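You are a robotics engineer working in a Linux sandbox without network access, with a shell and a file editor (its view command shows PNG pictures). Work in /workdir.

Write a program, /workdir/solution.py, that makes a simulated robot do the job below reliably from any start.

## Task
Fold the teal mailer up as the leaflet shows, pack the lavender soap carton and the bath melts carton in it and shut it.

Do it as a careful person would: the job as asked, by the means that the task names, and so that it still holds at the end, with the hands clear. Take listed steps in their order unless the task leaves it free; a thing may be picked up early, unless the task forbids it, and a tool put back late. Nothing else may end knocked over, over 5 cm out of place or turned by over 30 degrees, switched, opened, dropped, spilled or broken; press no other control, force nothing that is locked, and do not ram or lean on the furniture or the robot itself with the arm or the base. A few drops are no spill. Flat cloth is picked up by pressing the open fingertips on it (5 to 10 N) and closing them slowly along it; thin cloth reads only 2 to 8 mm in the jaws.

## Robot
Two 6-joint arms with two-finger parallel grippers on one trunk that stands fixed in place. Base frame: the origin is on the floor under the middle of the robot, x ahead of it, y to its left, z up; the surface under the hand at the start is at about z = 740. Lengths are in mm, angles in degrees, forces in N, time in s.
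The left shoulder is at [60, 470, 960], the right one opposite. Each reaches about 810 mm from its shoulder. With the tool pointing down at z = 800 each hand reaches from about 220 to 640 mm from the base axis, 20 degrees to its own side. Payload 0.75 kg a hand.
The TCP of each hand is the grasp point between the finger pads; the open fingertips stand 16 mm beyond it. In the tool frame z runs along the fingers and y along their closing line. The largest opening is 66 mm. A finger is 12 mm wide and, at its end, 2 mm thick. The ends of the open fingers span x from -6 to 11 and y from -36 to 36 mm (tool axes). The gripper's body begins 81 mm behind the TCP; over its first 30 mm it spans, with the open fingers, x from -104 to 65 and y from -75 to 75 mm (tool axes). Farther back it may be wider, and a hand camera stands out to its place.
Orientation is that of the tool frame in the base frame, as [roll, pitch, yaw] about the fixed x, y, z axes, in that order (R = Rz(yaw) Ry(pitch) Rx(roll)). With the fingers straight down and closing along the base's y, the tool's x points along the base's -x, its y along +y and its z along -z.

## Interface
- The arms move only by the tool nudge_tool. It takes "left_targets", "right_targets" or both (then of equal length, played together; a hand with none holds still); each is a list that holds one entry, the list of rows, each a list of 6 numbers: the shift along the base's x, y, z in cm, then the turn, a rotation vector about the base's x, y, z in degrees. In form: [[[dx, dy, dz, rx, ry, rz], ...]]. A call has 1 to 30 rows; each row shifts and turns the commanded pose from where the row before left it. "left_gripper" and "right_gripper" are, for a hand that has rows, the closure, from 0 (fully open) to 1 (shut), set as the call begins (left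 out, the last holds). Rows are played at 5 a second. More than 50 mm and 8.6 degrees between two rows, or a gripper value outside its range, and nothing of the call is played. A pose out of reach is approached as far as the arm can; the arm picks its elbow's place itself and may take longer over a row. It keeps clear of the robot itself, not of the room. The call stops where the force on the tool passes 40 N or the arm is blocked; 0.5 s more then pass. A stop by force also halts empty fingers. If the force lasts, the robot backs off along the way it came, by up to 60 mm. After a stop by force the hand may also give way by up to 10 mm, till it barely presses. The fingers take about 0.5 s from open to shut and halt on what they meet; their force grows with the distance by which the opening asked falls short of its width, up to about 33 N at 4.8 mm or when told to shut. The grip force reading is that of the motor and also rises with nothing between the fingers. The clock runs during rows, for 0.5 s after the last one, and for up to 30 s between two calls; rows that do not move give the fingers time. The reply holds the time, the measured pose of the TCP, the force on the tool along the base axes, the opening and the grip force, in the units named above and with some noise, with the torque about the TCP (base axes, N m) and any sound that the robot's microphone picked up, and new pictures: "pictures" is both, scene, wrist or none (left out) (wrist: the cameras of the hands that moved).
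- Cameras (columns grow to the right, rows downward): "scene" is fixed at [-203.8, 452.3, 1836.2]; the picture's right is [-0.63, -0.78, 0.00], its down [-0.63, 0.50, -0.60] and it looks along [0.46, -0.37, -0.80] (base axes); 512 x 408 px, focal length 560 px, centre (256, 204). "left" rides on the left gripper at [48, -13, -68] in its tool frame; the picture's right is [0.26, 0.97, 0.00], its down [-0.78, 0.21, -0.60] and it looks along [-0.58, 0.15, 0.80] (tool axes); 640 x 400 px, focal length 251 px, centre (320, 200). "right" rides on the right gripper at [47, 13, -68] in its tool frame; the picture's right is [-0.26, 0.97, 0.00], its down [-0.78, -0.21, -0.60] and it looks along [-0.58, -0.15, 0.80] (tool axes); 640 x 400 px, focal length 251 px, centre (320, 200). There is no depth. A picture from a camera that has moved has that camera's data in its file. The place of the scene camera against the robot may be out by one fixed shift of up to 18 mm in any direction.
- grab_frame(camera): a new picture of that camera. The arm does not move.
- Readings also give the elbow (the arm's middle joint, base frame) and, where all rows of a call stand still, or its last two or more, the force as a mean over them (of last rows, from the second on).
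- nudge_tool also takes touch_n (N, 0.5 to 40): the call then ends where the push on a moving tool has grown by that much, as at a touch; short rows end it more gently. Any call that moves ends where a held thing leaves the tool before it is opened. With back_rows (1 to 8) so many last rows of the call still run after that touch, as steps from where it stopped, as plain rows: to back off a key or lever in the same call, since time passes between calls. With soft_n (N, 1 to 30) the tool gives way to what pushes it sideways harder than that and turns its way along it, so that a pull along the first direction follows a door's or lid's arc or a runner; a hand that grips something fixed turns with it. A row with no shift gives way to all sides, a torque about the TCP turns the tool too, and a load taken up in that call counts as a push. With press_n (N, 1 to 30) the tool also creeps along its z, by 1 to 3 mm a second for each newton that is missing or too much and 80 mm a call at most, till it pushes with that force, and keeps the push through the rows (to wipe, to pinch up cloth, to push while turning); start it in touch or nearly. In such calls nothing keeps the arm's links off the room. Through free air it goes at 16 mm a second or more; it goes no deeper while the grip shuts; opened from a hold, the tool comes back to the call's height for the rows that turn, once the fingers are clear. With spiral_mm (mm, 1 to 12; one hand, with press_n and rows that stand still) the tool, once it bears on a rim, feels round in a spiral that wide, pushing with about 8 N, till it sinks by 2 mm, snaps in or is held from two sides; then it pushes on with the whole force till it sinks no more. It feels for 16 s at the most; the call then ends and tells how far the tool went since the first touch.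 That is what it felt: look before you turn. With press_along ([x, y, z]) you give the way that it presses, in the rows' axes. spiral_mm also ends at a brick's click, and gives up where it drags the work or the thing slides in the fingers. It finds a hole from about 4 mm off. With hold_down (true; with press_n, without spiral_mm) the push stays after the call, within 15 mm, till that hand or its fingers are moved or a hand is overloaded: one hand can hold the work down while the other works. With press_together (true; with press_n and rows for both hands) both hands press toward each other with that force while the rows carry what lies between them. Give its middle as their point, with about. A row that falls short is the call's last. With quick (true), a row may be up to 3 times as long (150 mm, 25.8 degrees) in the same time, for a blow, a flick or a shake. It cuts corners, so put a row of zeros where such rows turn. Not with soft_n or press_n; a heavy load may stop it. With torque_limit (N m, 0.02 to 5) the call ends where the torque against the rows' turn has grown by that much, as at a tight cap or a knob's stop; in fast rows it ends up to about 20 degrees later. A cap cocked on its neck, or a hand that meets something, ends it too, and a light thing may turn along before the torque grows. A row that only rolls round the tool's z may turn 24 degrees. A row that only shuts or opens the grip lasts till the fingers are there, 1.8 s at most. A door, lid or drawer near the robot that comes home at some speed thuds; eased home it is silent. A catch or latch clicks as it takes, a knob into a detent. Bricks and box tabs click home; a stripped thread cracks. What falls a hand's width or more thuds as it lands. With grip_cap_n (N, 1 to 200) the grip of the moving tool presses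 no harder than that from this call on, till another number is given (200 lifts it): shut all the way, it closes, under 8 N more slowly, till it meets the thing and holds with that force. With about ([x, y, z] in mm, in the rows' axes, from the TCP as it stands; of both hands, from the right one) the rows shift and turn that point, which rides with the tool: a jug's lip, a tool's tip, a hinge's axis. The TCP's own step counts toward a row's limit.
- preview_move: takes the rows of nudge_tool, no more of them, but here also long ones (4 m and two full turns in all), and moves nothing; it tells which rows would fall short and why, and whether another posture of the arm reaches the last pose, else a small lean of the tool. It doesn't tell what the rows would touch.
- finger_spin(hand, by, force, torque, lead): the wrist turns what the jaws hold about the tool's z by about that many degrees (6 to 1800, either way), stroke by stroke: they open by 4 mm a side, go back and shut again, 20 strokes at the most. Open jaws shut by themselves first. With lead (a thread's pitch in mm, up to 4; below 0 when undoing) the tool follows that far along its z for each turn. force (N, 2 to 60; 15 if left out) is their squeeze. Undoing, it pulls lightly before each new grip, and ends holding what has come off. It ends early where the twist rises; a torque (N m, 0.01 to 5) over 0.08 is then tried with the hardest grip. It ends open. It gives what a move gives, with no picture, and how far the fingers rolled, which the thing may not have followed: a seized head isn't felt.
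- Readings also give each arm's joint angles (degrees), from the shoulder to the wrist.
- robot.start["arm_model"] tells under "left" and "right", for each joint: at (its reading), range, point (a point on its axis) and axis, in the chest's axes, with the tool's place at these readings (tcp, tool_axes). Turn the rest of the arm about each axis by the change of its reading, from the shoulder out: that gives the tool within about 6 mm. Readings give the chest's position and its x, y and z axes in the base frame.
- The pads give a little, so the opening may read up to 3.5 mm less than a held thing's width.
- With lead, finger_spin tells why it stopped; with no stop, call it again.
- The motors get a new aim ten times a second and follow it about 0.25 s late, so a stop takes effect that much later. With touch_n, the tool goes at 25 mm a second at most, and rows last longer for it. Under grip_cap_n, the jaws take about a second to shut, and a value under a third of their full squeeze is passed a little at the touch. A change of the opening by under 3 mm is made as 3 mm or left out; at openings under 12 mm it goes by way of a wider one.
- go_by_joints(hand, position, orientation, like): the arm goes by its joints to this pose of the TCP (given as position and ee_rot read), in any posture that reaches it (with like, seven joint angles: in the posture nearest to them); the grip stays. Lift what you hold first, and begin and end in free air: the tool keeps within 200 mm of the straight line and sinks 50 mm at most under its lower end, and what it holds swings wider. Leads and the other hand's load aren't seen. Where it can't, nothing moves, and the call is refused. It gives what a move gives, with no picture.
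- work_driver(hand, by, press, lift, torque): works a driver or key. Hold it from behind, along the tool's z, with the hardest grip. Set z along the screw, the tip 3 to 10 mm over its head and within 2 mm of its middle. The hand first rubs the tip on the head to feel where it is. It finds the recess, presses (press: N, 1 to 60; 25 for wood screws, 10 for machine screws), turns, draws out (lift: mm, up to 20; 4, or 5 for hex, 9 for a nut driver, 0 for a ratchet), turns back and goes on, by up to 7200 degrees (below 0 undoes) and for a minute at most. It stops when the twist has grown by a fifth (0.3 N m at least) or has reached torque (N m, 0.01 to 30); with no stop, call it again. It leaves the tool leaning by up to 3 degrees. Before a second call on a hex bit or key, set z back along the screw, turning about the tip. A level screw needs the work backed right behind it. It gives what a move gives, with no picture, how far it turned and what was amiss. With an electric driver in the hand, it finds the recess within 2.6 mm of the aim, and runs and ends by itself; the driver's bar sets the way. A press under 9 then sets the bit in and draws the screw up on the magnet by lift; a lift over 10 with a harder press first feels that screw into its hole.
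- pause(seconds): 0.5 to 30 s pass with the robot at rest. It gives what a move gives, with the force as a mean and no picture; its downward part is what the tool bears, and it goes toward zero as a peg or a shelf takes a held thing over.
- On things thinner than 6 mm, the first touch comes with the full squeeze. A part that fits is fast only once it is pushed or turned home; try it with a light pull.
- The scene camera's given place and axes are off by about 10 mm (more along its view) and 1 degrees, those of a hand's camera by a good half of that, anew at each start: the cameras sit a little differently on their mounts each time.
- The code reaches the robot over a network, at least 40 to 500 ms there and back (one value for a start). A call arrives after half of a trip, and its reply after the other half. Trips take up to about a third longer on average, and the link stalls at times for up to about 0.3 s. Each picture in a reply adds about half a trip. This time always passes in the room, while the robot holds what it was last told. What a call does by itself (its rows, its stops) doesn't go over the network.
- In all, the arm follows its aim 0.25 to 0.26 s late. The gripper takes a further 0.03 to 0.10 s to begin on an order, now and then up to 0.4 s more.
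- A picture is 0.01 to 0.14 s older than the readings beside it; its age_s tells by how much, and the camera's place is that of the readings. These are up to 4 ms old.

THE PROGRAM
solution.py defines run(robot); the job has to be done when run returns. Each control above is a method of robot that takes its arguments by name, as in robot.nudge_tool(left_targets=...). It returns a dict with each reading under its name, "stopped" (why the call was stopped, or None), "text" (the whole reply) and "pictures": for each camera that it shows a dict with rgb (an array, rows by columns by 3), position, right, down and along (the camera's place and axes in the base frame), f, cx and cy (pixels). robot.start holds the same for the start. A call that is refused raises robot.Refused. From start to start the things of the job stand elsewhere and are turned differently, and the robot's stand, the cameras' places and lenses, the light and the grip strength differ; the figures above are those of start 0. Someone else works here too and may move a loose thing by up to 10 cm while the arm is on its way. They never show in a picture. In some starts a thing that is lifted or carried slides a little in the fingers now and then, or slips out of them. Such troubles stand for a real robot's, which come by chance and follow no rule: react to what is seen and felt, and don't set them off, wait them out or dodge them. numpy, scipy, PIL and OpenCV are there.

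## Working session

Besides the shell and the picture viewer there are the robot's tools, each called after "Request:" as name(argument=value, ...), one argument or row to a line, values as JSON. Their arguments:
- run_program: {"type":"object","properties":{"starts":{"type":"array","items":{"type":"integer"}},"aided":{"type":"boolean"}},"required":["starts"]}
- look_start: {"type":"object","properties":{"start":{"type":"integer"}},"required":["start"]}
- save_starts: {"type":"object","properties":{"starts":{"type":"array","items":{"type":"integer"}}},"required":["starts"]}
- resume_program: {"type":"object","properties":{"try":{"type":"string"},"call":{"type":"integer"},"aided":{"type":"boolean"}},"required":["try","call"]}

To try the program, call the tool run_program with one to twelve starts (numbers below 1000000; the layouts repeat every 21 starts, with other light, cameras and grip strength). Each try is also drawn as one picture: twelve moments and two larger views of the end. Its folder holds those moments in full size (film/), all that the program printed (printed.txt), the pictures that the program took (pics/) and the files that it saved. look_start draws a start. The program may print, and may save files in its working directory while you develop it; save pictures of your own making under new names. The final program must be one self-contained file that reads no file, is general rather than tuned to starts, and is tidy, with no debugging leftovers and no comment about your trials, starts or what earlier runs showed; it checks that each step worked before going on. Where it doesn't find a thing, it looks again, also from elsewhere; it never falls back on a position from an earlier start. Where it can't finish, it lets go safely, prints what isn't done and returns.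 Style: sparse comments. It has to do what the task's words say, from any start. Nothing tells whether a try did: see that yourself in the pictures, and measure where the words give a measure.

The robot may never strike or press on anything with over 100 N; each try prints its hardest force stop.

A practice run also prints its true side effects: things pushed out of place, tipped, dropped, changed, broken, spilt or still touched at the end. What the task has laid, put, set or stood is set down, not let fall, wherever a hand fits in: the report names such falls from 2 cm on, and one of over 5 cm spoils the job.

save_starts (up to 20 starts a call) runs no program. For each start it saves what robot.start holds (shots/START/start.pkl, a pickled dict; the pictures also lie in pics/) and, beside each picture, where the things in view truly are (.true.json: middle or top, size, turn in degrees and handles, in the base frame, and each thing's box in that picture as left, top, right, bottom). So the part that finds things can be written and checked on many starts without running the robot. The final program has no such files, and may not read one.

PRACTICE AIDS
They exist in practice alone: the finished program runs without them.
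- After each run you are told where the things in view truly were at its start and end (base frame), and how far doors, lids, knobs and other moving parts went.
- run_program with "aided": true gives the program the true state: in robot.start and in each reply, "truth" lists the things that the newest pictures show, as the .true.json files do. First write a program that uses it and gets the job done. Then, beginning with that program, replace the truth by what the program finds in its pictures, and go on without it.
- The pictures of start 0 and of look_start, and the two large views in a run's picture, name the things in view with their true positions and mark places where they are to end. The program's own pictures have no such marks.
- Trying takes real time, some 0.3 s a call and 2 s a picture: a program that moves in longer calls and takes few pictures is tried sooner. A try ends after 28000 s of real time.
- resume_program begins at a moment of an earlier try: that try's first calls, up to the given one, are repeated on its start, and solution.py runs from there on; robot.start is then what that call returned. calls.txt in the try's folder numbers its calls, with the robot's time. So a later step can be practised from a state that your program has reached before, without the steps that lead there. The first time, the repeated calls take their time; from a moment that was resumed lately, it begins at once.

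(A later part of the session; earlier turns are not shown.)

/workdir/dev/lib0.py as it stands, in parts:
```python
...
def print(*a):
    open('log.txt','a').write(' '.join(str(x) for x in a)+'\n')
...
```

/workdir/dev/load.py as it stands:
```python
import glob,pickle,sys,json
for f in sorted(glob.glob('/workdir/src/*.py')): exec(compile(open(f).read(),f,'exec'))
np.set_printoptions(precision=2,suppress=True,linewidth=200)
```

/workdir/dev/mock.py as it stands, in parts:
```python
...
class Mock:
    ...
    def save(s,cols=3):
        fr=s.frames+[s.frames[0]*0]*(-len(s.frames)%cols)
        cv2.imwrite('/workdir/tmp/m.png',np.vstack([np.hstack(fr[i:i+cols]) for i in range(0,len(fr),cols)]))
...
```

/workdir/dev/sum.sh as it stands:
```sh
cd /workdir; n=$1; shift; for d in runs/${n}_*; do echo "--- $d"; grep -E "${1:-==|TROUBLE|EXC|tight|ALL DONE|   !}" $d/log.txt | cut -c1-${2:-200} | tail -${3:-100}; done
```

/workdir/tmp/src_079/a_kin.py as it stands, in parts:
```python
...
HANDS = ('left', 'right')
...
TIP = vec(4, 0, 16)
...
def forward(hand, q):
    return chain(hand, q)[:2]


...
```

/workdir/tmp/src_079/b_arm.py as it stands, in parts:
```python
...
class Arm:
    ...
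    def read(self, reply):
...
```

Request:
run_program(
  starts=[1,2,3,4,6],
  aided=true,
)

```text
start 1: the program ran to its end; ended at 1413 s after 732 calls; force stops 0; side effects: none; picture: runs/081_start1/film.png
truly, at the start (base frame, mm): teal mailer middle [375.0, 124.0, 741.0], turned -87.0 degrees; lavender soap carton middle [542.0, 460.0, 749.0], turned 20.0 degrees; teal mailer inside top [379.0, 124.0, 743.0], turned -87.0 degrees; bath melts carton middle [445.0, -170.0, 749.0], turned 129.0 degrees; teal mailer left wall top middle [366.0, 284.0, 741.0], turned to 0.0 degrees (shut 90.0, open 0.0); teal mailer left inner wall middle [364.0, 318.0, 741.0], turned to 0.0 degrees (shut 90.0, open 0.0); teal mailer left outer wall middle [368.0, 249.0, 741.0], turned to -0.0 degrees (shut 90.0, open 0.0); teal mailer left back ear middle [455.0, 244.0, 741.0], turned to 0.0 degrees (shut 90.0, open 0.0); teal mailer left front ear middle [282.0, 234.0, 741.0], turned to -0.0 degrees (shut 90.0, open 0.0); teal mailer right front ear middle [295.0, 4.0, 741.0], turned to -0.0 degrees (shut 90.0, open 0.0); teal mailer right wall top middle [384.0, -35.0, 741.0], turned to 0.0 degrees (shut 90.0, open 0.0); teal mailer right outer wall middle [382.0, -1.0, 741.0], turned to -0.0 degrees (shut 90.0, open 0.0); teal mailer right inner wall middle [386.0, -70.0, 741.0], turned to 0.0 degrees (shut 90.0, open 0.0); teal mailer left lid wing middle [544.0, 239.0, 741.0], turned to 0.0 degrees (shut 90.0, open 0.0); teal mailer back wall middle [463.0, 129.0, 741.0], turned to -0.0 degrees (shut 90.0, open 0.0); teal mailer front wall middle [287.0, 119.0, 741.0], turned to 0.0 degrees (shut 90.0, open 0.0)
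truly, at the end (base frame, mm): teal mailer middle [333.0, -119.0, 835.0], turned 109.0 degrees; teal mailer inside top [330.0, -121.0, 835.0], turned 109.0 degrees; teal mailer right outer wall middle [343.0, -148.0, 929.0], turned to 89.6 degrees (shut 90.0, open 0.0); teal mailer right inner wall middle [343.0, -148.0, 921.0], turned to 87.3 degrees (shut 90.0, open 0.0); teal mailer right wall top middle [354.0, -177.0, 925.0], turned to 92.0 degrees (shut 90.0, open 0.0); teal mailer lid middle [353.0, -177.0, 835.0], turned to 90.8 degrees (shut 90.0, open 0.0); teal mailer front wall middle [397.0, -129.0, 835.0], turned to 89.4 degrees (shut 90.0, open 0.0); teal mailer back wall middle [291.0, -167.0, 835.0], turned to 91.0 degrees (shut 90.0, open 0.0); teal mailer left inner wall middle [344.0, -149.0, 748.0], turned to 90.4 degrees (shut 90.0, open 0.0); teal mailer left outer wall middle [344.0, -149.0, 741.0], turned to 89.6 degrees (shut 90.0, open 0.0); teal mailer left wall top middle [354.0, -179.0, 745.0], turned to 90.0 degrees (shut 90.0, open 0.0)
truly, parts that move: teal mailer left wall top turns from 90 (shut) to 0 (open) degrees: 0 at the start, -0.1 to 98.4 on the way, 90 at the end; teal mailer left inner wall turns from 90 (shut) to 0 (open) degrees: 0 at the start, 0 to 109.7 on the way, 90.4 at the end; teal mailer left outer wall turns from 90 (shut) to 0 (open) degrees: -0 at the start, -0 to 90.4 on the way, 89.6 at the end; teal mailer left back ear turns from 90 (shut) to 0 (open) degrees: 0 at the start, -33 to 136.1 on the way, 89.5 at the end; teal mailer left front ear turns from 90 (shut) to 0 (open) degrees: -0 at the start, -32.4 to 141.8 on the way, 89.5 at the end; teal mailer right front ear turns from 90 (shut) to 0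 (open) degrees: -0 at the start, -32.4 to 147 on the way, 89.5 at the end; teal mailer right wall top turns from 90 (shut) to 0 (open) degrees: 0 at the start, -0.1 to 98.1 on the way, 92 at the end; teal mailer right outer wall turns from 90 (shut) to 0 (open) degrees: -0 at the start, -0 to 90.4 on the way, 89.6 at the end

start 2: the program ran to its end; ended at 1623 s after 819 calls; force stops 0; side effects: none; picture: runs/081_start2/film.png
truly, at the start (base frame, mm): teal mailer middle [350.0, -44.0, 741.0], turned 26.0 degrees; lavender soap carton middle [589.0, 337.0, 749.0], turned -71.0 degrees; teal mailer inside top [348.0, -40.0, 743.0], turned 26.0 degrees; bath melts carton middle [415.0, -281.0, 749.0], turned 41.0 degrees; teal mailer front wall middle [389.0, -122.0, 741.0], turned to 0.0 degrees (shut 90.0, open 0.0); teal mailer right lid wing middle [367.0, 160.0, 741.0], turned to 0.0 degrees (shut 90.0, open 0.0); teal mailer left front ear middle [285.0, -172.0, 741.0], turned to -0.0 degrees (shut 90.0, open 0.0); teal mailer right back ear middle [415.0, 85.0, 741.0], turned to 0.0 degrees (shut 90.0, open 0.0); teal mailer lid middle [273.0, 113.0, 741.0], turned to -0.0 degrees (shut 90.0, open 0.0); teal mailer back wall middle [311.0, 35.0, 741.0], turned to -0.0 degrees (shut 90.0, open 0.0); teal mailer right front ear middle [491.0, -71.0, 741.0], turned to -0.0 degrees (shut 90.0, open 0.0); teal mailer left outer wall middle [238.0, -99.0, 741.0], turned to -0.0 degrees (shut 90.0, open 0.0); teal mailer right outer wall middle [462.0, 12.0, 741.0], turned to -0.0 degrees (shut 90.0, open 0.0); teal mailer tuck flap middle [236.0, 187.0, 741.0], turned to -0.0 degrees (shut 90.0, open 0.0); teal mailer right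 wall top middle [493.0, 27.0, 741.0], turned to 0.0 degrees (shut 90.0, open 0.0); teal mailer right inner wall middle [524.0, 42.0, 741.0], turned to 0.0 degrees (shut 90.0, open 0.0)
truly, at the end (base frame, mm): teal mailer left wall top middle [399.0, 83.0, 805.0], turned to 87.4 degrees (shut 90.0, open 0.0); teal mailer right wall top middle [433.0, -94.0, 805.0], turned to 83.3 degrees (shut 90.0, open 0.0); teal mailer left outer wall middle [398.0, 87.0, 773.0], turned to 89.6 degrees (shut 90.0, open 0.0); teal mailer left lid wing middle [402.0, 72.0, 779.0], turned to 99.2 degrees (shut 90.0, open 0.0); teal mailer right lid wing middle [432.0, -83.0, 779.0], turned to 96.3 degrees (shut 90.0, open 0.0); teal mailer right outer wall middle [434.0, -97.0, 773.0], turned to 89.6 degrees (shut 90.0, open 0.0); teal mailer left inner wall middle [399.0, 80.0, 774.0], turned to 92.0 degrees (shut 90.0, open 0.0); teal mailer right inner wall middle [432.0, -90.0, 774.0], turned to 96.0 degrees (shut 90.0, open 0.0); teal mailer lid middle [416.0, -5.0, 802.0], turned to 91.1 degrees (shut 90.0, open 0.0); teal mailer front wall middle [360.0, -16.0, 773.0], turned to 89.2 degrees (shut 90.0, open 0.0); teal mailer tuck flap middle [363.0, -15.0, 772.0], turned to 88.5 degrees (shut 90.0, open 0.0); teal mailer back wall middle [471.0, 5.0, 773.0], turned to 91.2 degrees (shut 90.0, open 0.0)
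truly, parts that move: teal mailer front wall turns from 90 (shut) to 0 (open) degrees: 0 at the start, 0 to 153.3 on the way, 89.2 at the end; teal mailer right lid wing turns from 90 (shut) to 0 (open) degrees: 0 at the start, -8 to 165.7 on the way, 96.3 at the end; teal mailer left front ear turns from 90 (shut) to 0 (open) degrees: -0 at the start, -52.8 to 141.8 on the way, 89.5 at the end; teal mailer right back ear turns from 90 (shut) to 0 (open) degrees: 0 at the start, -33.5 to 142.2 on the way, 89.5 at the end; teal mailer lid turns from 90 (shut) to 0 (open) degrees: -0 at the start, -3.7 to 91.2 on the way, 91.1 at the end; teal mailer back wall turns from 90 (shut) to 0 (open) degrees: -0 at the start, -0 to 149.6 on the way, 91.2 at the end; teal mailer right front ear turns from 90 (shut) to 0 (open) degrees: -0 at the start, -52.8 to 146.9 on the way, 89.5 at the end; teal mailer left outer wall turns from 90 (shut) to 0 (open) degrees: -0 at the start, -0.3 to 90.4 on the way, 89.6 at the end

start 3: the program ran to its end; ended at 718 s after 391 calls; force stops 0; side effects: none; picture: runs/081_start3/film.png
truly, at the start (base frame, mm): teal mailer middle [303.0, 68.0, 741.0], turned -90.0 degrees; lavender soap carton middle [456.0, 439.0, 749.0], turned -54.0 degrees; teal mailer inside top [307.0, 68.0, 743.0], turned -90.0 degrees; bath melts carton middle [558.0, -111.0, 749.0], turned 90.0 degrees; teal mailer right back ear middle [390.0, -47.0, 741.0], turned to 0.0 degrees (shut 90.0, open 0.0); teal mailer right outer wall middle [303.0, -57.0, 741.0], turned to -0.0 degrees (shut 90.0, open 0.0); teal mailer right wall top middle [303.0, -92.0, 741.0], turned to 0.0 degrees (shut 90.0, open 0.0); teal mailer right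 inner wall middle [303.0, -126.0, 741.0], turned to 0.0 degrees (shut 90.0, open 0.0); teal mailer right lid wing middle [478.0, -37.0, 741.0], turned to 0.0 degrees (shut 90.0, open 0.0); teal mailer back wall middle [391.0, 68.0, 741.0], turned to -0.0 degrees (shut 90.0, open 0.0); teal mailer right front ear middle [216.0, -47.0, 741.0], turned to -0.0 degrees (shut 90.0, open 0.0); teal mailer lid middle [477.0, 68.0, 741.0], turned to -0.0 degrees (shut 90.0, open 0.0); teal mailer front wall middle [215.0, 68.0, 741.0], turned to 0.0 degrees (shut 90.0, open 0.0); teal mailer left inner wall middle [303.0, 262.0, 741.0], turned to 0.0 degrees (shut 90.0, open 0.0); teal mailer left wall top middle [303.0, 228.0, 741.0], turned to 0.0 degrees (shut 90.0, open 0.0); teal mailer left back ear middle [389.0, 183.0, 741.0], turned to 0.0 degrees (shut 90.0, open 0.0)
truly, at the end (base frame, mm): teal mailer middle [295.0, 42.0, 741.0], turned -109.0 degrees; lavender soap carton middle [347.0, 412.0, 749.0], turned -49.0 degrees; teal mailer inside top [299.0, 41.0, 743.0], turned -109.0 degrees; bath melts carton middle [352.0, -406.0, 749.0], turned 51.0 degrees; teal mailer left lid wing middle [400.0, 117.0, 858.0], turned to 0.5 degrees (shut 90.0, open 0.0); teal mailer right lid wing middle [332.0, -82.0, 858.0], turned to 0.2 degrees (shut 90.0, open 0.0); teal mailer tuck flap middle [379.0, 13.0, 940.0], turned to -0.1 degrees (shut 90.0, open 0.0); teal mailer lid middle [366.0, 18.0, 858.0], turned to 0.0 degrees (shut 90.0, open 0.0); teal mailer left front ear middle [271.0, 171.0, 771.0], turned to -13.7 degrees (shut 90.0, open 0.0); teal mailer left back ear middle [398.0, 126.0, 770.0], turned to -20.9 degrees (shut 90.0, open 0.0); teal mailer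 right back ear middle [324.0, -88.0, 770.0], turned to -20.6 degrees (shut 90.0, open 0.0); teal mailer left wall top middle [347.0, 193.0, 742.0], turned to -0.1 degrees (shut 90.0, open 0.0); teal mailer left outer wall middle [335.0, 160.0, 742.0], turned to 0.0 degrees (shut 90.0, open 0.0); teal mailer left inner wall middle [358.0, 226.0, 741.0], turned to 0.1 degrees (shut 90.0, open 0.0); teal mailer front wall middle [240.0, 61.0, 773.0], turned to 86.7 degrees (shut 90.0, open 0.0); teal mailer back wall middle [353.0, 22.0, 773.0], turned to 80.7 degrees (shut 90.0, open 0.0)
truly, parts that move: teal mailer right back ear turns from 90 (shut) to 0 (open) degrees: 0 at the start, -43.1 to 0 on the way, -20.6 at the end; teal mailer right outer wall turns from 90 (shut) to 0 (open) degrees: -0 at the start, -0 to 1.4 on the way, 0 at the end; teal mailer right wall top turns from 90 (shut) to 0 (open) degrees: 0 at the start, -0.1 to 0.6 on the way, 0.3 at the end; teal mailer right inner wall turns from 90 (shut) to 0 (open) degrees: 0 at the start, 0 to 0.5 on the way, 0.4 at the end; teal mailer right lid wing turns from 90 (shut) to 0 (open) degrees: 0 at the start, 0 to 4.6 on the way, 0.2 at the end; teal mailer back wall turns from 90 (shut) to 0 (open) degrees: -0 at the start, -0 to 152.1 on the way, 80.7 at the end; teal mailer right front ear turns from 90 (shut) to 0 (open) degrees: -0 at the start, -41.3 to 0.1 on the way, -13.7 at the end; teal mailer lid turns from 90 (shut) to 0 (open) degrees: -0 at the start, -0.6 to 13.6 on the way, 0 at the end

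start 4: the program ran to its end; ended at 1534 s after 801 calls; force stops 0; side effects: none; picture: runs/081_start4/film.png
truly, at the start (base frame, mm): teal mailer middle [394.0, -86.0, 741.0], turned 53.0 degrees; lavender soap carton middle [581.0, 403.0, 749.0], turned -7.0 degrees; teal mailer inside top [391.0, -84.0, 743.0], turned 53.0 degrees; bath melts carton middle [595.0, -174.0, 749.0], turned -72.0 degrees; teal mailer right lid wing middle [317.0, 102.0, 741.0], turned to 0.0 degrees (shut 90.0, open 0.0); teal mailer right back ear middle [393.0, 57.0, 741.0], turned to 0.0 degrees (shut 90.0, open 0.0); teal mailer right inner wall middle [510.0, 69.0, 741.0], turned to 0.0 degrees (shut 90.0, open 0.0); teal mailer right wall top middle [489.0, 42.0, 741.0], turned to 0.0 degrees (shut 90.0, open 0.0); teal mailer left outer wall middle [319.0, -187.0, 741.0], turned to -0.0 degrees (shut 90.0, open 0.0); teal mailer left wall top middle [299.0, -215.0, 741.0], turned to 0.0 degrees (shut 90.0, open 0.0); teal mailer right outer wall middle [469.0, 14.0, 741.0], turned to -0.0 degrees (shut 90.0, open 0.0); teal mailer left back ear middle [256.0, -127.0, 741.0], turned to 0.0 degrees (shut 90.0, open 0.0); teal mailer left inner wall middle [278.0, -242.0, 741.0], turned to 0.0 degrees (shut 90.0, open 0.0); teal mailer left front ear middle [395.0, -230.0, 741.0], turned to -0.0 degrees (shut 90.0, open 0.0); teal mailer lid middle [254.0, 18.0, 741.0], turned to -0.0 degrees (shut 90.0, open 0.0); teal mailer back wall middle [323.0, -34.0, 741.0], turned to -0.0 degrees (shut 90.0, open 0.0)
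truly, at the end (base frame, mm): teal mailer middle [416.0, -5.0, 741.0], turned -80.0 degrees; teal mailer left wall top middle [401.0, 84.0, 805.0], turned to 81.0 degrees (shut 90.0, open 0.0); teal mailer right wall top middle [431.0, -94.0, 805.0], turned to 80.6 degrees (shut 90.0, open 0.0); teal mailer right front ear middle [351.0, -114.0, 771.0], turned to -73.7 degrees (shut 90.0, open 0.0); teal mailer left outer wall middle [400.0, 87.0, 773.0], turned to 89.6 degrees (shut 90.0, open 0.0); teal mailer left lid wing middle [403.0, 72.0, 780.0], turned to 99.2 degrees (shut 90.0, open 0.0); teal mailer left inner wall middle [401.0, 80.0, 775.0], turned to 98.2 degrees (shut 90.0, open 0.0); teal mailer right lid wing middle [429.0, -83.0, 780.0], turned to 97.6 degrees (shut 90.0, open 0.0); teal mailer right outer wall middle [431.0, -97.0, 773.0], turned to 89.6 degrees (shut 90.0, open 0.0); teal mailer right inner wall middle [430.0, -90.0, 775.0], turned to 98.6 degrees (shut 90.0, open 0.0); teal mailer lid middle [416.0, -5.0, 803.0], turned to 90.0 degrees (shut 90.0, open 0.0); teal mailer tuck flap middle [362.0, -14.0, 774.0], turned to 89.5 degrees (shut 90.0, open 0.0); teal mailer front wall middle [358.0, -15.0, 773.0], turned to 87.4 degrees (shut 90.0, open 0.0); teal mailer back wall middle [471.0, 4.0, 773.0], turned to 91.2 degrees (shut 90.0, open 0.0)
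truly, parts that move: teal mailer right lid wing turns from 90 (shut) to 0 (open) degrees: 0 at the start, -11.3 to 167.5 on the way, 97.6 at the end; teal mailer right back ear turns from 90 (shut) to 0 (open) degrees: 0 at the start, -30.8 to 142 on the way, 89.5 at the end; teal mailer right inner wall turns from 90 (shut) to 0 (open) degrees: 0 at the start, 0 to 109.7 on the way, 98.6 at the end; teal mailer right wall top turns from 90 (shut) to 0 (open) degrees: 0 at the start, -1 to 98.3 on the way, 80.6 at the end; teal mailer left outer wall turns from 90 (shut) to 0 (open) degrees: -0 at the start, -0 to 90.4 on the way, 89.6 at the end; teal mailer left wall top turns from 90 (shut) to 0 (open) degrees: 0 at the start, -0.1 to 98.4 on the way, 81 at the end; teal mailer right outer wall turns from 90 (shut) to 0 (open) degrees: -0 at the start, -0 to 90.4 on the way, 89.6 at the end; teal mailer left back ear turns from 90 (shut) to 0 (open) degrees: 0 at the start, -30.8 to 139.1 on the way, 89.5 at the end

start 6: the program ran to its end; ended at 1398 s after 716 calls; force stops 0; side effects: none; picture: runs/081_start6/film.png
truly, at the start (base frame, mm): teal mailer middle [316.0, -99.0, 741.0], turned -124.0 degrees; lavender soap carton middle [464.0, 170.0, 749.0], turned -92.0 degrees; teal mailer inside top [319.0, -101.0, 743.0], turned -124.0 degrees; bath melts carton middle [432.0, -434.0, 749.0], turned -76.0 degrees; teal mailer right lid wing middle [403.0, -283.0, 741.0], turned to 0.0 degrees (shut 90.0, open 0.0); teal mailer tuck flap middle [530.0, -241.0, 741.0], turned to -0.0 degrees (shut 90.0, open 0.0); teal mailer lid middle [461.0, -195.0, 741.0], turned to -0.0 degrees (shut 90.0, open 0.0); teal mailer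 right back ear middle [324.0, -243.0, 741.0], turned to 0.0 degrees (shut 90.0, open 0.0); teal mailer left front ear middle [307.0, 45.0, 741.0], turned to -0.0 degrees (shut 90.0, open 0.0); teal mailer back wall middle [389.0, -148.0, 741.0], turned to -0.0 degrees (shut 90.0, open 0.0); teal mailer left outer wall middle [385.0, 5.0, 741.0], turned to -0.0 degrees (shut 90.0, open 0.0); teal mailer front wall middle [243.0, -51.0, 741.0], turned to 0.0 degrees (shut 90.0, open 0.0); teal mailer left wall top middle [404.0, 34.0, 741.0], turned to 0.0 degrees (shut 90.0, open 0.0); teal mailer right outer wall middle [247.0, -203.0, 741.0], turned to -0.0 degrees (shut 90.0, open 0.0); teal mailer right wall top middle [227.0, -232.0, 741.0], turned to 0.0 degrees (shut 90.0, open 0.0); teal mailer left inner wall middle [423.0, 63.0, 741.0], turned to 0.0 degrees (shut 90.0, open 0.0)
truly, at the end (base frame, mm): teal mailer left wall top middle [409.0, 83.0, 805.0], turned to 81.9 degrees (shut 90.0, open 0.0); teal mailer right wall top middle [424.0, -97.0, 805.0], turned to 81.3 degrees (shut 90.0, open 0.0); teal mailer left outer wall middle [409.0, 87.0, 773.0], turned to 89.6 degrees (shut 90.0, open 0.0); teal mailer left lid wing middle [411.0, 72.0, 779.0], turned to 97.7 degrees (shut 90.0, open 0.0); teal mailer left inner wall middle [410.0, 79.0, 774.0], turned to 97.4 degrees (shut 90.0, open 0.0); teal mailer right lid wing middle [424.0, -85.0, 779.0], turned to 97.6 degrees (shut 90.0, open 0.0); teal mailer right outer wall middle [424.0, -100.0, 773.0], turned to 89.6 degrees (shut 90.0, open 0.0); teal mailer right inner wall middle [423.0, -93.0, 775.0], turned to 98.0 degrees (shut 90.0, open 0.0); teal mailer lid middle [417.0, -7.0,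 802.0], turned to 91.2 degrees (shut 90.0, open 0.0); teal mailer front wall middle [360.0, -11.0, 773.0], turned to 89.2 degrees (shut 90.0, open 0.0); teal mailer tuck flap middle [363.0, -11.0, 772.0], turned to 88.4 degrees (shut 90.0, open 0.0); teal mailer back wall middle [472.0, -2.0, 773.0], turned to 91.2 degrees (shut 90.0, open 0.0)
truly, parts that move: teal mailer right lid wing turns from 90 (shut) to 0 (open) degrees: 0 at the start, -7.8 to 166.8 on the way, 97.6 at the end; teal mailer tuck flap turns from 90 (shut) to 0 (open) degrees: -0 at the start, -3.1 to 124.9 on the way, 88.4 at the end; teal mailer lid turns from 90 (shut) to 0 (open) degrees: -0 at the start, -3.5 to 91.2 on the way, 91.2 at the end; teal mailer right back ear turns from 90 (shut) to 0 (open) degrees: 0 at the start, -32 to 141.6 on the way, 89.5 at the end; teal mailer left front ear turns from 90 (shut) to 0 (open) degrees: -0 at the start, -34 to 138.6 on the way, 89.5 at the end; teal mailer back wall turns from 90 (shut) to 0 (open) degrees: -0 at the start, -0 to 149.3 on the way, 91.2 at the end; teal mailer left outer wall turns from 90 (shut) to 0 (open) degrees: -0 at the start, -0 to 90.4 on the way, 89.6 at the end; teal mailer front wall turns from 90 (shut) to 0 (open) degrees: 0 at the start, 0 to 148.5 on the way, 89.2 at the end
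```

```bash
cd /workdir && sh dev/sum.sh 081 '==|TROUBLE|EXC|tight|ALL DONE|heard|limit' 150 40
```

```text
--- runs/081_start1
#37 80s == find the mailer and the cartons  | 375,124 -87.0   
#58 116s == move the lavender soap carton aside  | 375,124 -87.0   
#80 150s == move the bath melts carton aside  | 375,124 -87.0   
#105 189s == moved  | 324,-14 -111.0   
#148 279s == raise the back wall  | 385,-14 -114.0  BW=39 
#174 336s == bend the front wall  | 386,-17 -115.0  BW=40 
#203 407s == crease the back wall  | 384,-16 -115.0  BW=88 RBE=-16 
#225 441s == moved  | 423,-38 -90.0  RBE=-16 
#247 474s == moved  | 445,-39 -81.0  FW=21 
#276 519s == raise the front wall  | 445,-37 -81.0  FW=52 
#310 585s == crease the front wall  | 448,-33 -83.0  FW=88 LFE=-16 RFE=-16 
#333 620s == moved  | 411,-1 -89.0  LFE=-16 RBE=-16 RFE=-16 
#363 701s == fold the left ears in  | 409,-3 -89.0  LBE=80 LFE=83 RFE=-16 
#391 781s == fold the right ears in  | 408,-1 -89.0  LBE=80 LFE=83 RBE=82 RFE=86 
   ! 458 heard: click, click
#477 935s == roll the right side wall  | 412,4 -85.0  LBE=80 LFE=83 RBE=90 RFE=90 RIW=99 RLW=10 ROW=90 RWT=81 
   ! 533 heard: click, click
#552 1063s == roll the left side wall  | 411,-1 -85.0  BW=89 FW=89 LBE=90 LFE=90 LIW=88 LOW=90 LWT=91 RIW=98 RLW=10 ROW=90 RWT=81 
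#588 1123s == pack the lavender soap carton  | 411,0 -85.0  BW=89 FW=89 LIW=88 LOW=90 LWT=91 RIW=98 RLW=10 ROW=90 RWT=81 
#613 1166s == pack the bath melts carton  | 410,-1 -85.0  BW=89 FW=89 LIW=88 LOW=90 LWT=91 RIW=98 RLW=10 ROW=90 RWT=81 
#657 1264s == fold in the tuck flap and the right wing  | 411,-1 -86.0  BW=90 FW=90 LIW=89 LOW=90 LWT=90 RBE=90 RFE=90 RIW=98 RLW=101 ROW=90 RWT=81 TF
#687 1330s == fold in the tuck flap and the left wing  | 412,0 -86.0  BW=90 FW=90 LBE=90 LFE=90 LIW=89 LLW=100 LOW=90 LWT=90 RIW=98 RLW=100 ROW=90 RWT
EXC Failed('the mailer does not look as it should') main:1719 do:1566 achieve_folds:1542 achieve:1716 achieve:1533 locate:811
--- runs/081_start2
#37 81s == find the mailer and the cartons  | 350,-44 26.0   
TROUBLE move the lavender soap carton aside Failed('the lavender soap carton slipped out')
#58 118s == move the lavender soap carton aside  | 350,-44 26.0   
#80 156s == move the lavender soap carton aside  | 350,-44 26.0   
#97 186s == move the bath melts carton aside  | 350,-44 26.0   
#120 224s == moved  | 351,-54 -11.0   
#144 262s == moved  | 312,-14 -55.0   
#167 299s == moved  | 291,-4 -102.0   
#190 334s == moved  | 317,-25 -113.0   
#230 423s == raise the back wall  | 381,-27 -117.0  BW=38 
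#258 484s == bend the front wall  | 384,-29 -117.0  BW=40 FW=23 
#286 560s == crease the back wall  | 383,-30 -117.0  BW=88 RBE=-16 
#307 596s == moved  | 413,-36 -92.0  RBE=-14 
TROUBLE raise the front wall Failed('the mailer has moved')
#324 622s == raise the front wall  | 413,-33 -93.0  RBE=-14 
#348 658s == moved  | 442,-34 -81.0  FW=22 
#377 705s == raise the front wall  | 441,-32 -80.0  FW=53 
#407 771s == crease the front wall  | 441,-31 -80.0  FW=91 LFE=-27 RFE=-27 
#429 805s == moved  | 409,2 -89.0  LBE=-15 LFE=-27 RFE=-27 
#457 888s == fold the left ears in  | 408,0 -89.0  LBE=82 LFE=83 RFE=-27 
#486 969s == fold the right ears in  | 410,3 -89.0  LBE=82 LFE=83 RBE=83 RFE=86 
   ! 559 heard: click, click
#578 1150s == roll the right side wall  | 415,8 -84.0  LBE=82 LFE=83 RFE=90 RIW=96 ROW=90 RWT=84 
   ! 644 heard: click, click
#662 1297s == roll the left side wall  | 413,1 -83.0  FW=90 LBE=90 LFE=90 LIW=92 LOW=90 LWT=87 RFE=90 RIW=96 ROW=90 RWT=84 
#686 1340s == pack the lavender soap carton  | 413,1 -83.0  FW=90 LIW=92 LOW=90 LWT=87 RBE=90 RFE=90 RIW=96 ROW=90 RWT=84 
#707 1381s == pack the bath melts carton  | 412,-2 -81.0  LBE=90 LIW=92 LOW=90 LWT=87 RBE=90 RFE=90 RIW=96 ROW=90 RWT=84 
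#751 1486s == fold in the tuck flap and the right wing  | 416,-6 -80.0  FW=90 LIW=92 LOW=90 LWT=87 RBE=90 RFE=90 RIW=96 RLW=96 ROW=90 RWT=84 TF=74 
#782 1554s == fold in the tuck flap and the left wing  | 415,-5 -79.0  FW=90 LFE=90 LIW=92 LLW=99 LOW=90 LWT=87 RFE=90 RIW=96 RLW=96 ROW=90 RWT=83 TF=
#819 1622s == shut the lid  | 416,-5 -79.0  BW=91 FW=89 LFE=90 LIW=92 LLW=99 LOW=90 LWT=87 L=91 RFE=90 RIW=96 RLW=96 ROW=90 RWT=83 TF=88 
ALL DONE
--- runs/081_start3
#37 80s == find the mailer and the cartons  | 303,68 -90.0   
#58 113s == move the lavender soap carton aside  | 303,68 -90.0   
#78 149s == move the bath melts carton aside  | 303,68 -90.0   
#103 187s == moved  | 314,-17 -111.0   
#142 275s == raise the back wall  | 375,-17 -115.0   
#166 329s == bend the front wall  | 375,-17 -116.0  BW=40 
#196 403s == crease the back wall  | 373,-17 -115.0  BW=90 RBE=-21 
#220 442s == moved  | 425,-32 -87.0  RBE=-21 
#245 478s == moved  | 442,-35 -81.0  FW=23 
#274 525s == raise the front wall  | 441,-33 -80.0  FW=53 
#301 586s == crease the front wall  | 300,45 -111.0  BW=81 FW=87 LBE=-21 LFE=-14 RBE=-21 
TROUBLE fold the left ears in Failed('the right hand found nothing to press on')
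#331 631s == fold the left ears in  | 298,44 -110.0  BW=81 FW=87 LBE=-21 LFE=-14 RBE=-21 
TROUBLE fold the left ears in Failed('the right hand found nothing to press on')
#361 674s == fold the left ears in  | 296,43 -109.0  BW=81 FW=87 LBE=-21 LFE=-14 RBE=-21 
TROUBLE fold the left ears in Failed('the right hand found nothing to press on')
#391 717s == fold the left ears in  | 295,42 -109.0  BW=81 FW=87 LBE=-21 LFE=-14 RBE=-21 
EXC Failed(Failed('the right hand found nothing to press on')) main:1719 do:1559 achieve_folds:1542 achieve:1716 achieve:1536
--- runs/081_start4
#37 79s == find the mailer and the cartons  | 394,-86 53.0   
#60 118s == move the lavender soap carton aside  | 394,-86 53.0   
#76 148s == move the bath melts carton aside  | 394,-86 53.0   
#100 186s == moved  | 371,-85 9.0   
#121 219s == moved  | 347,-53 -29.0   
#143 254s == moved  | 286,-13 -78.0   
#166 288s == moved  | 312,-32 -109.0   
#207 376s == raise the back wall  | 373,-35 -112.0   
#234 434s == bend the front wall  | 374,-37 -112.0   
#262 502s == crease the back wall  | 373,-36 -112.0  BW=88 RBE=-14 
#285 538s == moved  | 429,-41 -88.0   
#307 571s == moved  | 446,-41 -81.0  FW=24 LBE=-14 
#336 616s == raise the front wall  | 445,-39 -80.0  FW=53 LBE=-14 
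#366 679s == crease the front wall  | 446,-38 -80.0  FW=90 LBE=-14 LFE=-25 RFE=-25 
#389 713s == moved  | 411,-6 -89.0  LBE=-14 LFE=-25 RFE=-25 
#419 794s == fold the left ears in  | 410,-7 -89.0  LBE=81 LFE=84 RFE=-25 
#449 875s == fold the right ears in  | 409,-5 -89.0  LBE=81 LFE=84 RBE=83 RFE=-25 
   ! 541 heard: click, click
#559 1085s == roll the right side wall  | 414,0 -84.0  LBE=81 LFE=84 RFE=-74 RIW=99 ROW=90 RWT=80 
   ! 619 heard: click, click
#640 1222s == roll the left side wall  | 412,-4 -83.0  FW=87 LBE=90 LFE=90 LIW=100 LOW=90 LWT=80 RFE=-74 RIW=99 ROW=90 RWT=80 
#666 1266s == pack the lavender soap carton  | 412,-3 -83.0  FW=87 LIW=100 LOW=90 LWT=80 RFE=-74 RIW=99 ROW=90 RWT=80 
#689 1308s == pack the bath melts carton  | 412,-4 -83.0  BW=89 FW=87 LIW=100 LOW=90 LWT=80 RFE=-74 RIW=99 ROW=90 RWT=80 
#732 1402s == fold in the tuck flap and the right wing  | 415,-6 -81.0  FW=87 LFE=90 LIW=98 LOW=90 LWT=81 RFE=-74 RIW=99 RLW=98 ROW=90 RWT=80 TF=75 
#762 1468s == fold in the tuck flap and the left wing  | 415,-5 -80.0  FW=87 LFE=90 LIW=98 LLW=99 LOW=90 LWT=81 RFE=-74 RIW=99 RLW=98 ROW=90 RWT=81 TF
#801 1532s == shut the lid  | 416,-5 -80.0  BW=91 FW=87 LFE=90 LIW=98 LLW=99 LOW=90 LWT=81 L=90 RFE=-74 RIW=99 RLW=98 ROW=90 RWT=81 TF=90 
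ALL DONE
--- runs/081_start6
#37 79s == find the mailer and the cartons  | 316,-99 -124.0   
#58 113s == move the lavender soap carton aside  | 316,-99 -124.0   
#74 140s == move the bath melts carton aside  | 316,-99 -124.0   
#99 176s == moved  | 316,-31 -116.0   
#138 260s == raise the back wall  | 377,-34 -120.0  BW=39 
#162 315s == bend the front wall  | 377,-35 -120.0  BW=40 FW=23 
#191 388s == crease the back wall  | 376,-34 -120.0  BW=88 RBE=-15 
#216 427s == moved  | 417,-41 -92.0  RBE=-15 
TROUBLE raise the front wall Failed('the mailer has moved')
#232 450s == raise the front wall  | 416,-37 -92.0  RBE=-15 
#255 484s == moved  | 440,-40 -83.0  FW=23 
#283 528s == raise the front wall  | 439,-39 -83.0  FW=53 
#314 592s == crease the front wall  | 443,-34 -85.0  FW=87 LFE=-16 RFE=-16 
#338 627s == moved  | 409,-5 -90.0  LFE=-16 RFE=-16 
#367 709s == fold the left ears in  | 409,-7 -90.0  LBE=82 LFE=81 RFE=-16 
#396 790s == fold the right ears in  | 407,-5 -90.0  LBE=82 LFE=81 RBE=83 RFE=85 
   ! 468 heard: click, click
#486 954s == roll the right side wall  | 411,-3 -86.0  LBE=82 LFE=81 RBE=90 RFE=90 RIW=98 RLW=11 ROW=90 RWT=81 
   ! 544 heard: click, click
#563 1088s == roll the left side wall  | 410,-5 -86.0  BW=89 FW=89 LBE=90 LFE=90 LIW=99 LOW=90 LWT=80 RBE=90 RIW=98 RLW=11 ROW=90 RWT=81 
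#587 1131s == pack the lavender soap carton  | 410,-4 -86.0  BW=89 FW=89 LIW=99 LOW=90 LWT=80 RBE=90 RIW=98 RLW=11 ROW=90 RWT=81 
#607 1170s == pack the bath melts carton  | 409,-6 -85.0  BW=89 FW=89 LBE=90 LIW=99 LOW=90 LWT=80 RIW=98 RLW=11 ROW=90 RWT=81 
#651 1268s == fold in the tuck flap and the right wing  | 412,-8 -84.0  BW=90 FW=90 LIW=97 LOW=90 LWT=82 RBE=90 RIW=98 RLW=98 ROW=90 RWT=81 TF=71 
#681 1335s == fold in the tuck flap and the left wing  | 414,-7 -84.0  BW=90 FW=90 LFE=90 LIW=97 LLW=98 LOW=90 LWT=82 RIW=99 RLW=98 ROW=90 RWT=81 TF=7
#716 1397s == shut the lid  | 417,-7 -86.0  BW=91 FW=89 LFE=90 LIW=97 LLW=98 LOW=90 LWT=82 L=91 RIW=98 RLW=98 ROW=90 RWT=81 TF=88 
ALL DONE
```

View /workdir/runs/081_start1/film.png

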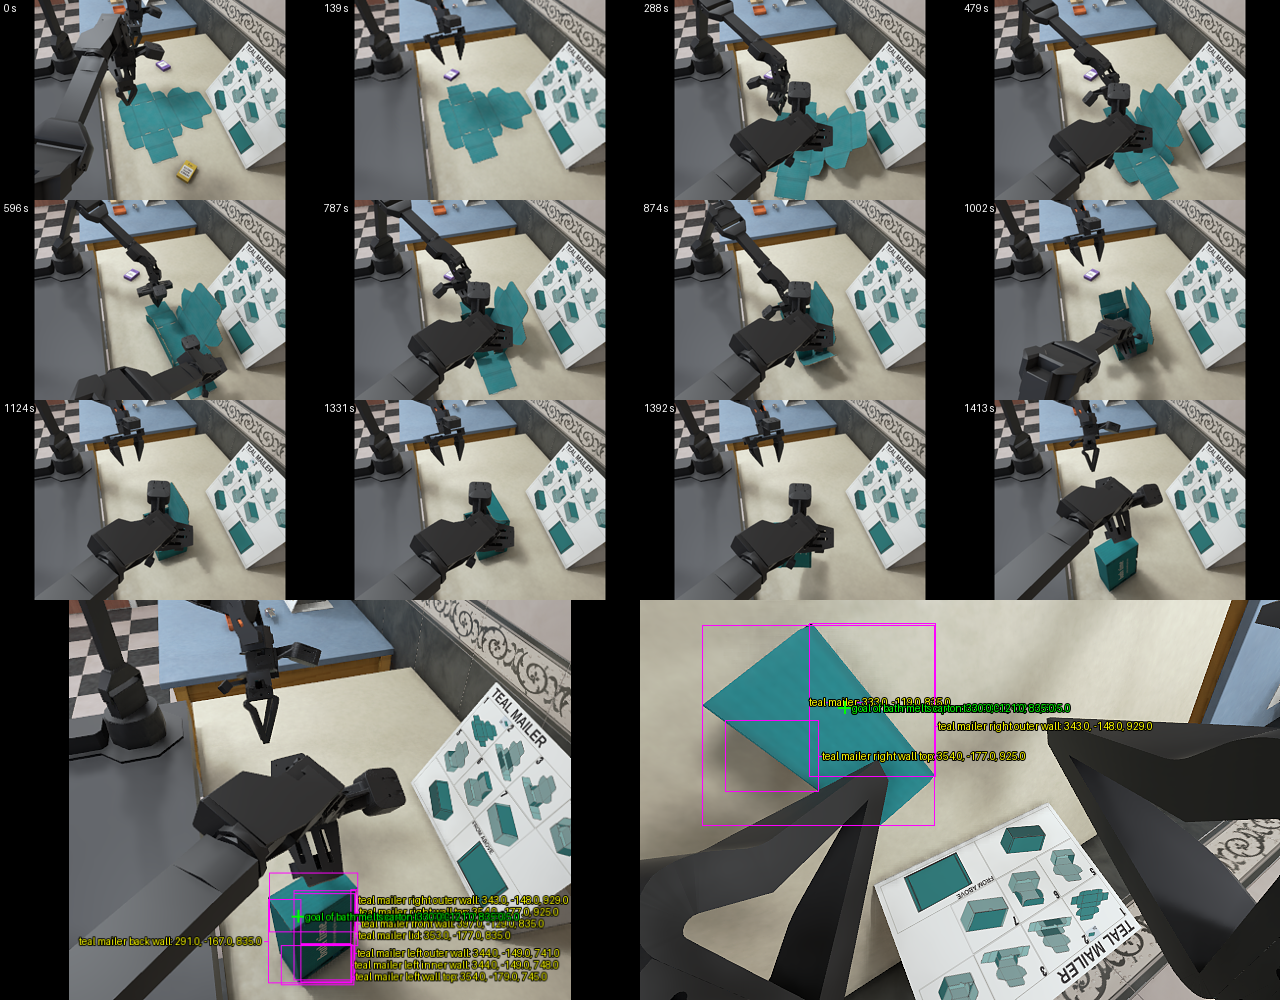

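```bash
cd /workdir && tail -32 runs/081_start1/log.txt | cut -c1-220; echo; tail -22 runs/081_start6/log.txt | cut -c1-200
```

```text
#669 1294s round l:e0,3,-1 F4,2,-2 | 410,0 -85.0  LLW=59 L=7 
#670 1295s round l:e-5,-2,-2 F3,0,-2 | 410,0 -85.0  LLW=100 
#671 1296s round l:e0,1,4 F-4,3,2 | 411,0 -85.0  LLW=123 L=-2 
#672 1297s round l:e4,2,4 F-4,3,1 | 411,0 -86.0  LLW=138 
#673 1298s squeeze 31.2 l:e-3,-2,-2 F4,-1,-3 | 412,0 -86.0  LLW=141 
#674 1300s squeeze 22.1 l:e-3,-2,0 F-4,3,2 | 411,0 -86.0  LLW=154 
#675 1301s squeeze 9.6 l:e-1,-1,0 F-3,2,3 | 411,0 -86.0  LLW=171 
#678 1310s half out l:e0,1,-2 F3,-2,-2 | 412,0 -86.0  LLW=120 
   loc 36 [ 1.4  0.9 -0.3] 24 mis 4,3,0 T=72(74) LW=104(100)
#687 1330s == fold in the tuck flap and the left wing  | 412,0 -86.0  BW=90 FW=90 LBE=90 LFE=90 LIW=89 LLW=100 LOW=90 LWT=90 RIW=98 RLW=100 ROW=90 RWT=81 TF=74 
CK 687
   loc 37 [ 0.1 -0.8 -0.3] 14 mis 3,1 LO=90(90)
#698 1349s held r:e0,-1,-1 F0,3,19 | 413,1 -86.0  RIW=94 RWT=86 
#700 1357s shut -0 w46.1 l:e0,1,-1 F4,-4,1 | 413,1 -86.0  TF=81 
#701 1358s shut -0 w40.1 l:e-1,0,-1 F4,-3,3 | 413,1 -86.0  L=2 TF=105 
#702 1359s shut 5 w31.2 l:e-1,1,2 F2,-4,4 | 413,1 -86.0  L=7 TF=115 
#703 1360s shut 20 w29.0 l:e1,1,4 F3,-4,6 | 413,1 -86.0  L=15 RIW=90 RWT=89 
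#704 1362s shut 35 w27.4 l:e3,1,8 F-1,-4,8 | 413,1 -86.0  L=29 RIW=86 RWT=95 
#705 1363s shut 50 w27.4 l:e1,0,5 F-5,0,8 | 413,1 -86.0  L=48 
#706 1364s shut 58 w27.4 l:e1,0,7 F-4,-1,7 | 413,1 -86.0  BW=89 L=57 
#707 1366s shut 64 w26.9 l:e0,0,6 F-4,-2,5 | 413,1 -86.0  L=64 
#708 1366s shut 68 w26.9 l:e0,0,5 F-4,0,5 | 413,1 -86.0  L=70 
#709 1369s down l:e6,4,1 F0,3,2 | 413,1 -86.0  BW=91 TF=104 
#710 1370s down l:e6,5,0 F3,-1,2 | 413,1 -86.0  L=79 TF=99 
#711 1371s down l:e6,5,2 F2,0,4 | 413,1 -86.0  L=88 TF=91 
#712 1372s press l:e3,6,-2 F3,-1,4 | 413,1 -86.0  L=91 TF=88 
#713 1373s press l:e3,6,-2 F0,1,8 | 413,1 -86.0   
#714 1374s press l:e3,6,-2 F-1,3,14 | 413,1 -86.0   
   loc 38 [ -8.7 107.9 103.7] 14 mis 76,3,59 F=55(89) L=-5(91) T=32(89) LO=60(90) LFE=22(90) LW=132(88) RO=5(90) RW=32(100)
   loc 39 [  27.6   12.5 -202.8] 24 mis 28,3,20 L=65(91) T=68(89) RW=-38(100)
   loc 40 [  33.6    9.2 -215.4] 13 mis 30,20,12 L=33(91) T=81 RO=74(90)
EXC Failed('the mailer does not look as it should') main:1719 do:1566 achieve_folds:1542 achieve:1716 achieve:1533 locate:811

CK 681
   loc 39 [ 2.7 -1.8 -0.7] 18 mis 3,2 RT=90(81)
#692 1354s held r:e0,0,0 F1,2,21 | 414,-7 -84.0   
#694 1362s shut 1 w46.0 l:e3,1,-1 F5,-4,2 | 414,-7 -84.0  TF=76 
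#695 1363s shut 1 w40.3 l:e3,1,0 F4,-2,4 | 414,-7 -84.0  L=2 TF=105 
#696 1364s shut 6 w31.2 l:e4,1,4 F2,-2,8 | 414,-7 -84.0  L=6 TF=116 
#697 1366s shut 20 w28.1 l:e6,0,7 F1,-3,8 | 414,-7 -84.0  L=16 ROW=90 
#698 1367s shut 35 w28.5 l:e5,-1,7 F-2,-1,8 | 414,-7 -84.0  L=28 
#699 1369s shut 50 w28.1 l:e4,-2,6 F-4,0,8 | 414,-7 -84.0  BW=88 L=48 
#700 1370s shut 58 w27.7 l:e3,-3,6 F-5,0,8 | 414,-7 -84.0  L=58 
#701 1371s shut 64 w27.4 l:e2,-3,5 F-6,0,6 | 414,-7 -84.0  L=66 
#702 1372s shut 68 w27.7 l:e2,-2,2 F-4,-1,5 | 416,-7 -86.0  L=71 
#703 1374s down l:e8,2,1 F-1,3,3 | 417,-7 -86.0  BW=91 L=68 TF=104 
#704 1376s down l:e8,3,-1 F2,-1,2 | 417,-7 -86.0  L=79 TF=99 
#705 1377s down l:e7,3,0 F1,0,4 | 417,-7 -86.0  L=89 TF=90 
#706 1378s press l:e6,4,-4 F3,-2,5 | 417,-7 -86.0  L=91 TF=88 
#707 1379s press l:e6,3,-4 F2,0,9 | 417,-7 -86.0   
#708 1380s press l:e6,3,-4 F2,0,12 | 417,-7 -86.0   
   loc 40 [ 1.8 -1.4 -0.2] 29 mis 3,3,3 L=92(91) T=85(88)
#716 1397s == shut the lid  | 417,-7 -86.0  BW=91 FW=89 LFE=90 LIW=97 LLW=98 LOW=90 LWT=82 L=91 RIW=98 RLW=98 ROW=90 RWT=81 TF=88 
CK 716
ALL DONE
```

```bash
cd /workdir && ls runs/081_start1 runs/081_start1/film; sed -n '712,722p' runs/081_start1/calls.txt | cut -c1-260; python3 - <<'E'
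import pickle,numpy as np
exec(open('/workdir/dev/load.py').read())
L=pickle.load(open('runs/081_start1/moves.pkl','rb'))
for m in L[-16:]:
    print(*[f"{h[0]}{'*' if m[h]['moved'] else ' '} p{np.round(forward(h,m[h]['q'])[0]+forward(h,m[h]['q'])[1]@TIP)} aim{np.round(forward(h,m[h]['aim'])[0]+forward(h,m[h]['aim'])[1]@TIP)} F{np.round(m[h]['F'])}" for h in HANDS])
E
```

```text
runs/081_start1:
148.ck
174.ck
203.ck
276.ck
310.ck
363.ck
37.ck
391.ck
477.ck
552.ck
58.ck
588.ck
613.ck
657.ck
687.ck
80.ck
calls.txt
film
film.png
log.txt
moves.pkl
pics
printed.txt
shots.pkl
solution.py

runs/081_start1/film:
00_0s.png
01_139s.png
02_288s.png
03_479s.png
04_596s.png
05_787s.png
06_874s.png
07_1002s.png
08_1124s.png
09_1331s.png
10_1392s.png
11_1413s.png
712 1372.0 s nudge_tool
713 1373.0 s nudge_tool
714 1374.1 s nudge_tool
715 1377.7 s nudge_tool
716 1381.2 s nudge_tool
717 1383.1 s nudge_tool
718 1389.8 s nudge_tool
719 1391.4 s nudge_tool
720 1391.6 s grab_frame
721 1392.0 s grab_frame
722 1392.3 s grab_frame
l* p[376. -17. 843.] aim[376. -17. 836.] F[-4. -2.  5.] r* p[424. -94. 808.] aim[424. -93. 811.] F[ 6.  3. 17.]
l* p[373. -18. 835.] aim[374. -17. 830.] F[-4. -0.  5.] r* p[424. -94. 808.] aim[424. -93. 811.] F[ 5.  4. 16.]
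l* p[374.  -9. 836.] aim[368. -13. 835.] F[-0.  3.  2.] r* p[424. -94. 808.] aim[424. -93. 811.] F[-4. -1. 20.]
l* p[365.  -9. 823.] aim[359. -14. 823.] F[ 3. -1.  2.] r  p[424. -94. 808.] aim[424. -93. 811.] F[-4. -0. 20.]
l* p[362.  -9. 810.] aim[357. -14. 808.] F[2. 0. 4.] r  p[424. -94. 808.] aim[424. -93. 811.] F[-3. -1. 18.]
l* p[360.  -8. 806.] aim[357. -14. 808.] F[ 3. -1.  4.] r  p[424. -94. 808.] aim[424. -93. 811.] F[-2. -0. 19.]
l* p[359.  -8. 806.] aim[357. -14. 808.] F[0. 1. 8.] r  p[424. -94. 808.] aim[424. -93. 811.] F[-2. -1. 18.]
l* p[360.  -8. 806.] aim[357. -14. 808.] F[-1.  3. 14.] r  p[424. -94. 808.] aim[424. -93. 811.] F[-1.  0. 16.]
l* p[351. 160. 871.] aim[351. 159. 872.] F[ 3. -2. -1.] r  p[424. -93. 808.] aim[424. -93. 811.] F[-3. -1. 18.]
l  p[350. 161. 871.] aim[351. 159. 872.] F[ 2. -2. -1.] r* p[ 432. -217.  856.] aim[ 431. -217.  859.] F[ 3.  1. -2.]
l* p[335. 177. 996.] aim[338. 179. 999.] F[ 2. -2. -0.] r  p[ 431. -218.  857.] aim[ 431. -217.  859.] F[ 2.  0. -3.]
l  p[335. 178. 997.] aim[338. 179. 999.] F[ 1. -2. -0.] r* p[ 339. -180.  997.] aim[ 338. -179.  999.] F[ 1. -0. -3.]
l* p[340. 194. 984.] aim[341. 193. 985.] F[-0.  0.  2.] r  p[ 340. -179. 1000.] aim[ 338. -179.  999.] F[ 1.  0. -3.]
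l  p[339. 194. 984.] aim[341. 193. 985.] F[ 0. -0.  1.] r* p[ 341. -194.  983.] aim[ 341. -193.  985.] F[1. 1. 0.]
l* p[ 328.  108. 1018.] aim[ 329.  107. 1019.] F[-2.  2. -1.] r  p[ 341. -194.  982.] aim[ 341. -193.  985.] F[1. 0. 1.]
l  p[ 329.  108. 1019.] aim[ 329.  107. 1019.] F[-3.  2. -2.] r* p[ 330. -107. 1020.] aim[ 329. -107. 1019.] F[-2. -2. -1.]
```

```bash
cd /workdir && ls runs/081_start1/pics | tail -14; python3 - <<'E'
from PIL import Image
import glob
fs=sorted(glob.glob('/workdir/runs/081_start1/pics/*.png'))[-12:]
r=[f for f in fs if 'right' in f]; l=[f for f in fs if 'left' in f]
ims=[Image.open(f).convert('RGB').resize((640,400)) for f in (r[0],l[0],r[1],l[1])]
M=Image.new('RGB',(1280,800))
for i,m in enumerate(ims): M.paste(m,(640*(i%2),400*(i//2)))
M.save('/workdir/tmp/m.png'); print(r[0],l[0],r[1],l[1])
E
```

```text
761_scene.json
761_scene.png
764_left.json
764_left.png
765_right.json
765_right.png
766_scene.json
766_scene.png
769_left.json
769_left.png
770_right.json
770_right.png
771_scene.json
771_scene.png
/workdir/runs/081_start1/pics/736_right.png /workdir/runs/081_start1/pics/735_left.png /workdir/runs/081_start1/pics/760_right.png /workdir/runs/081_start1/pics/759_left.png
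```

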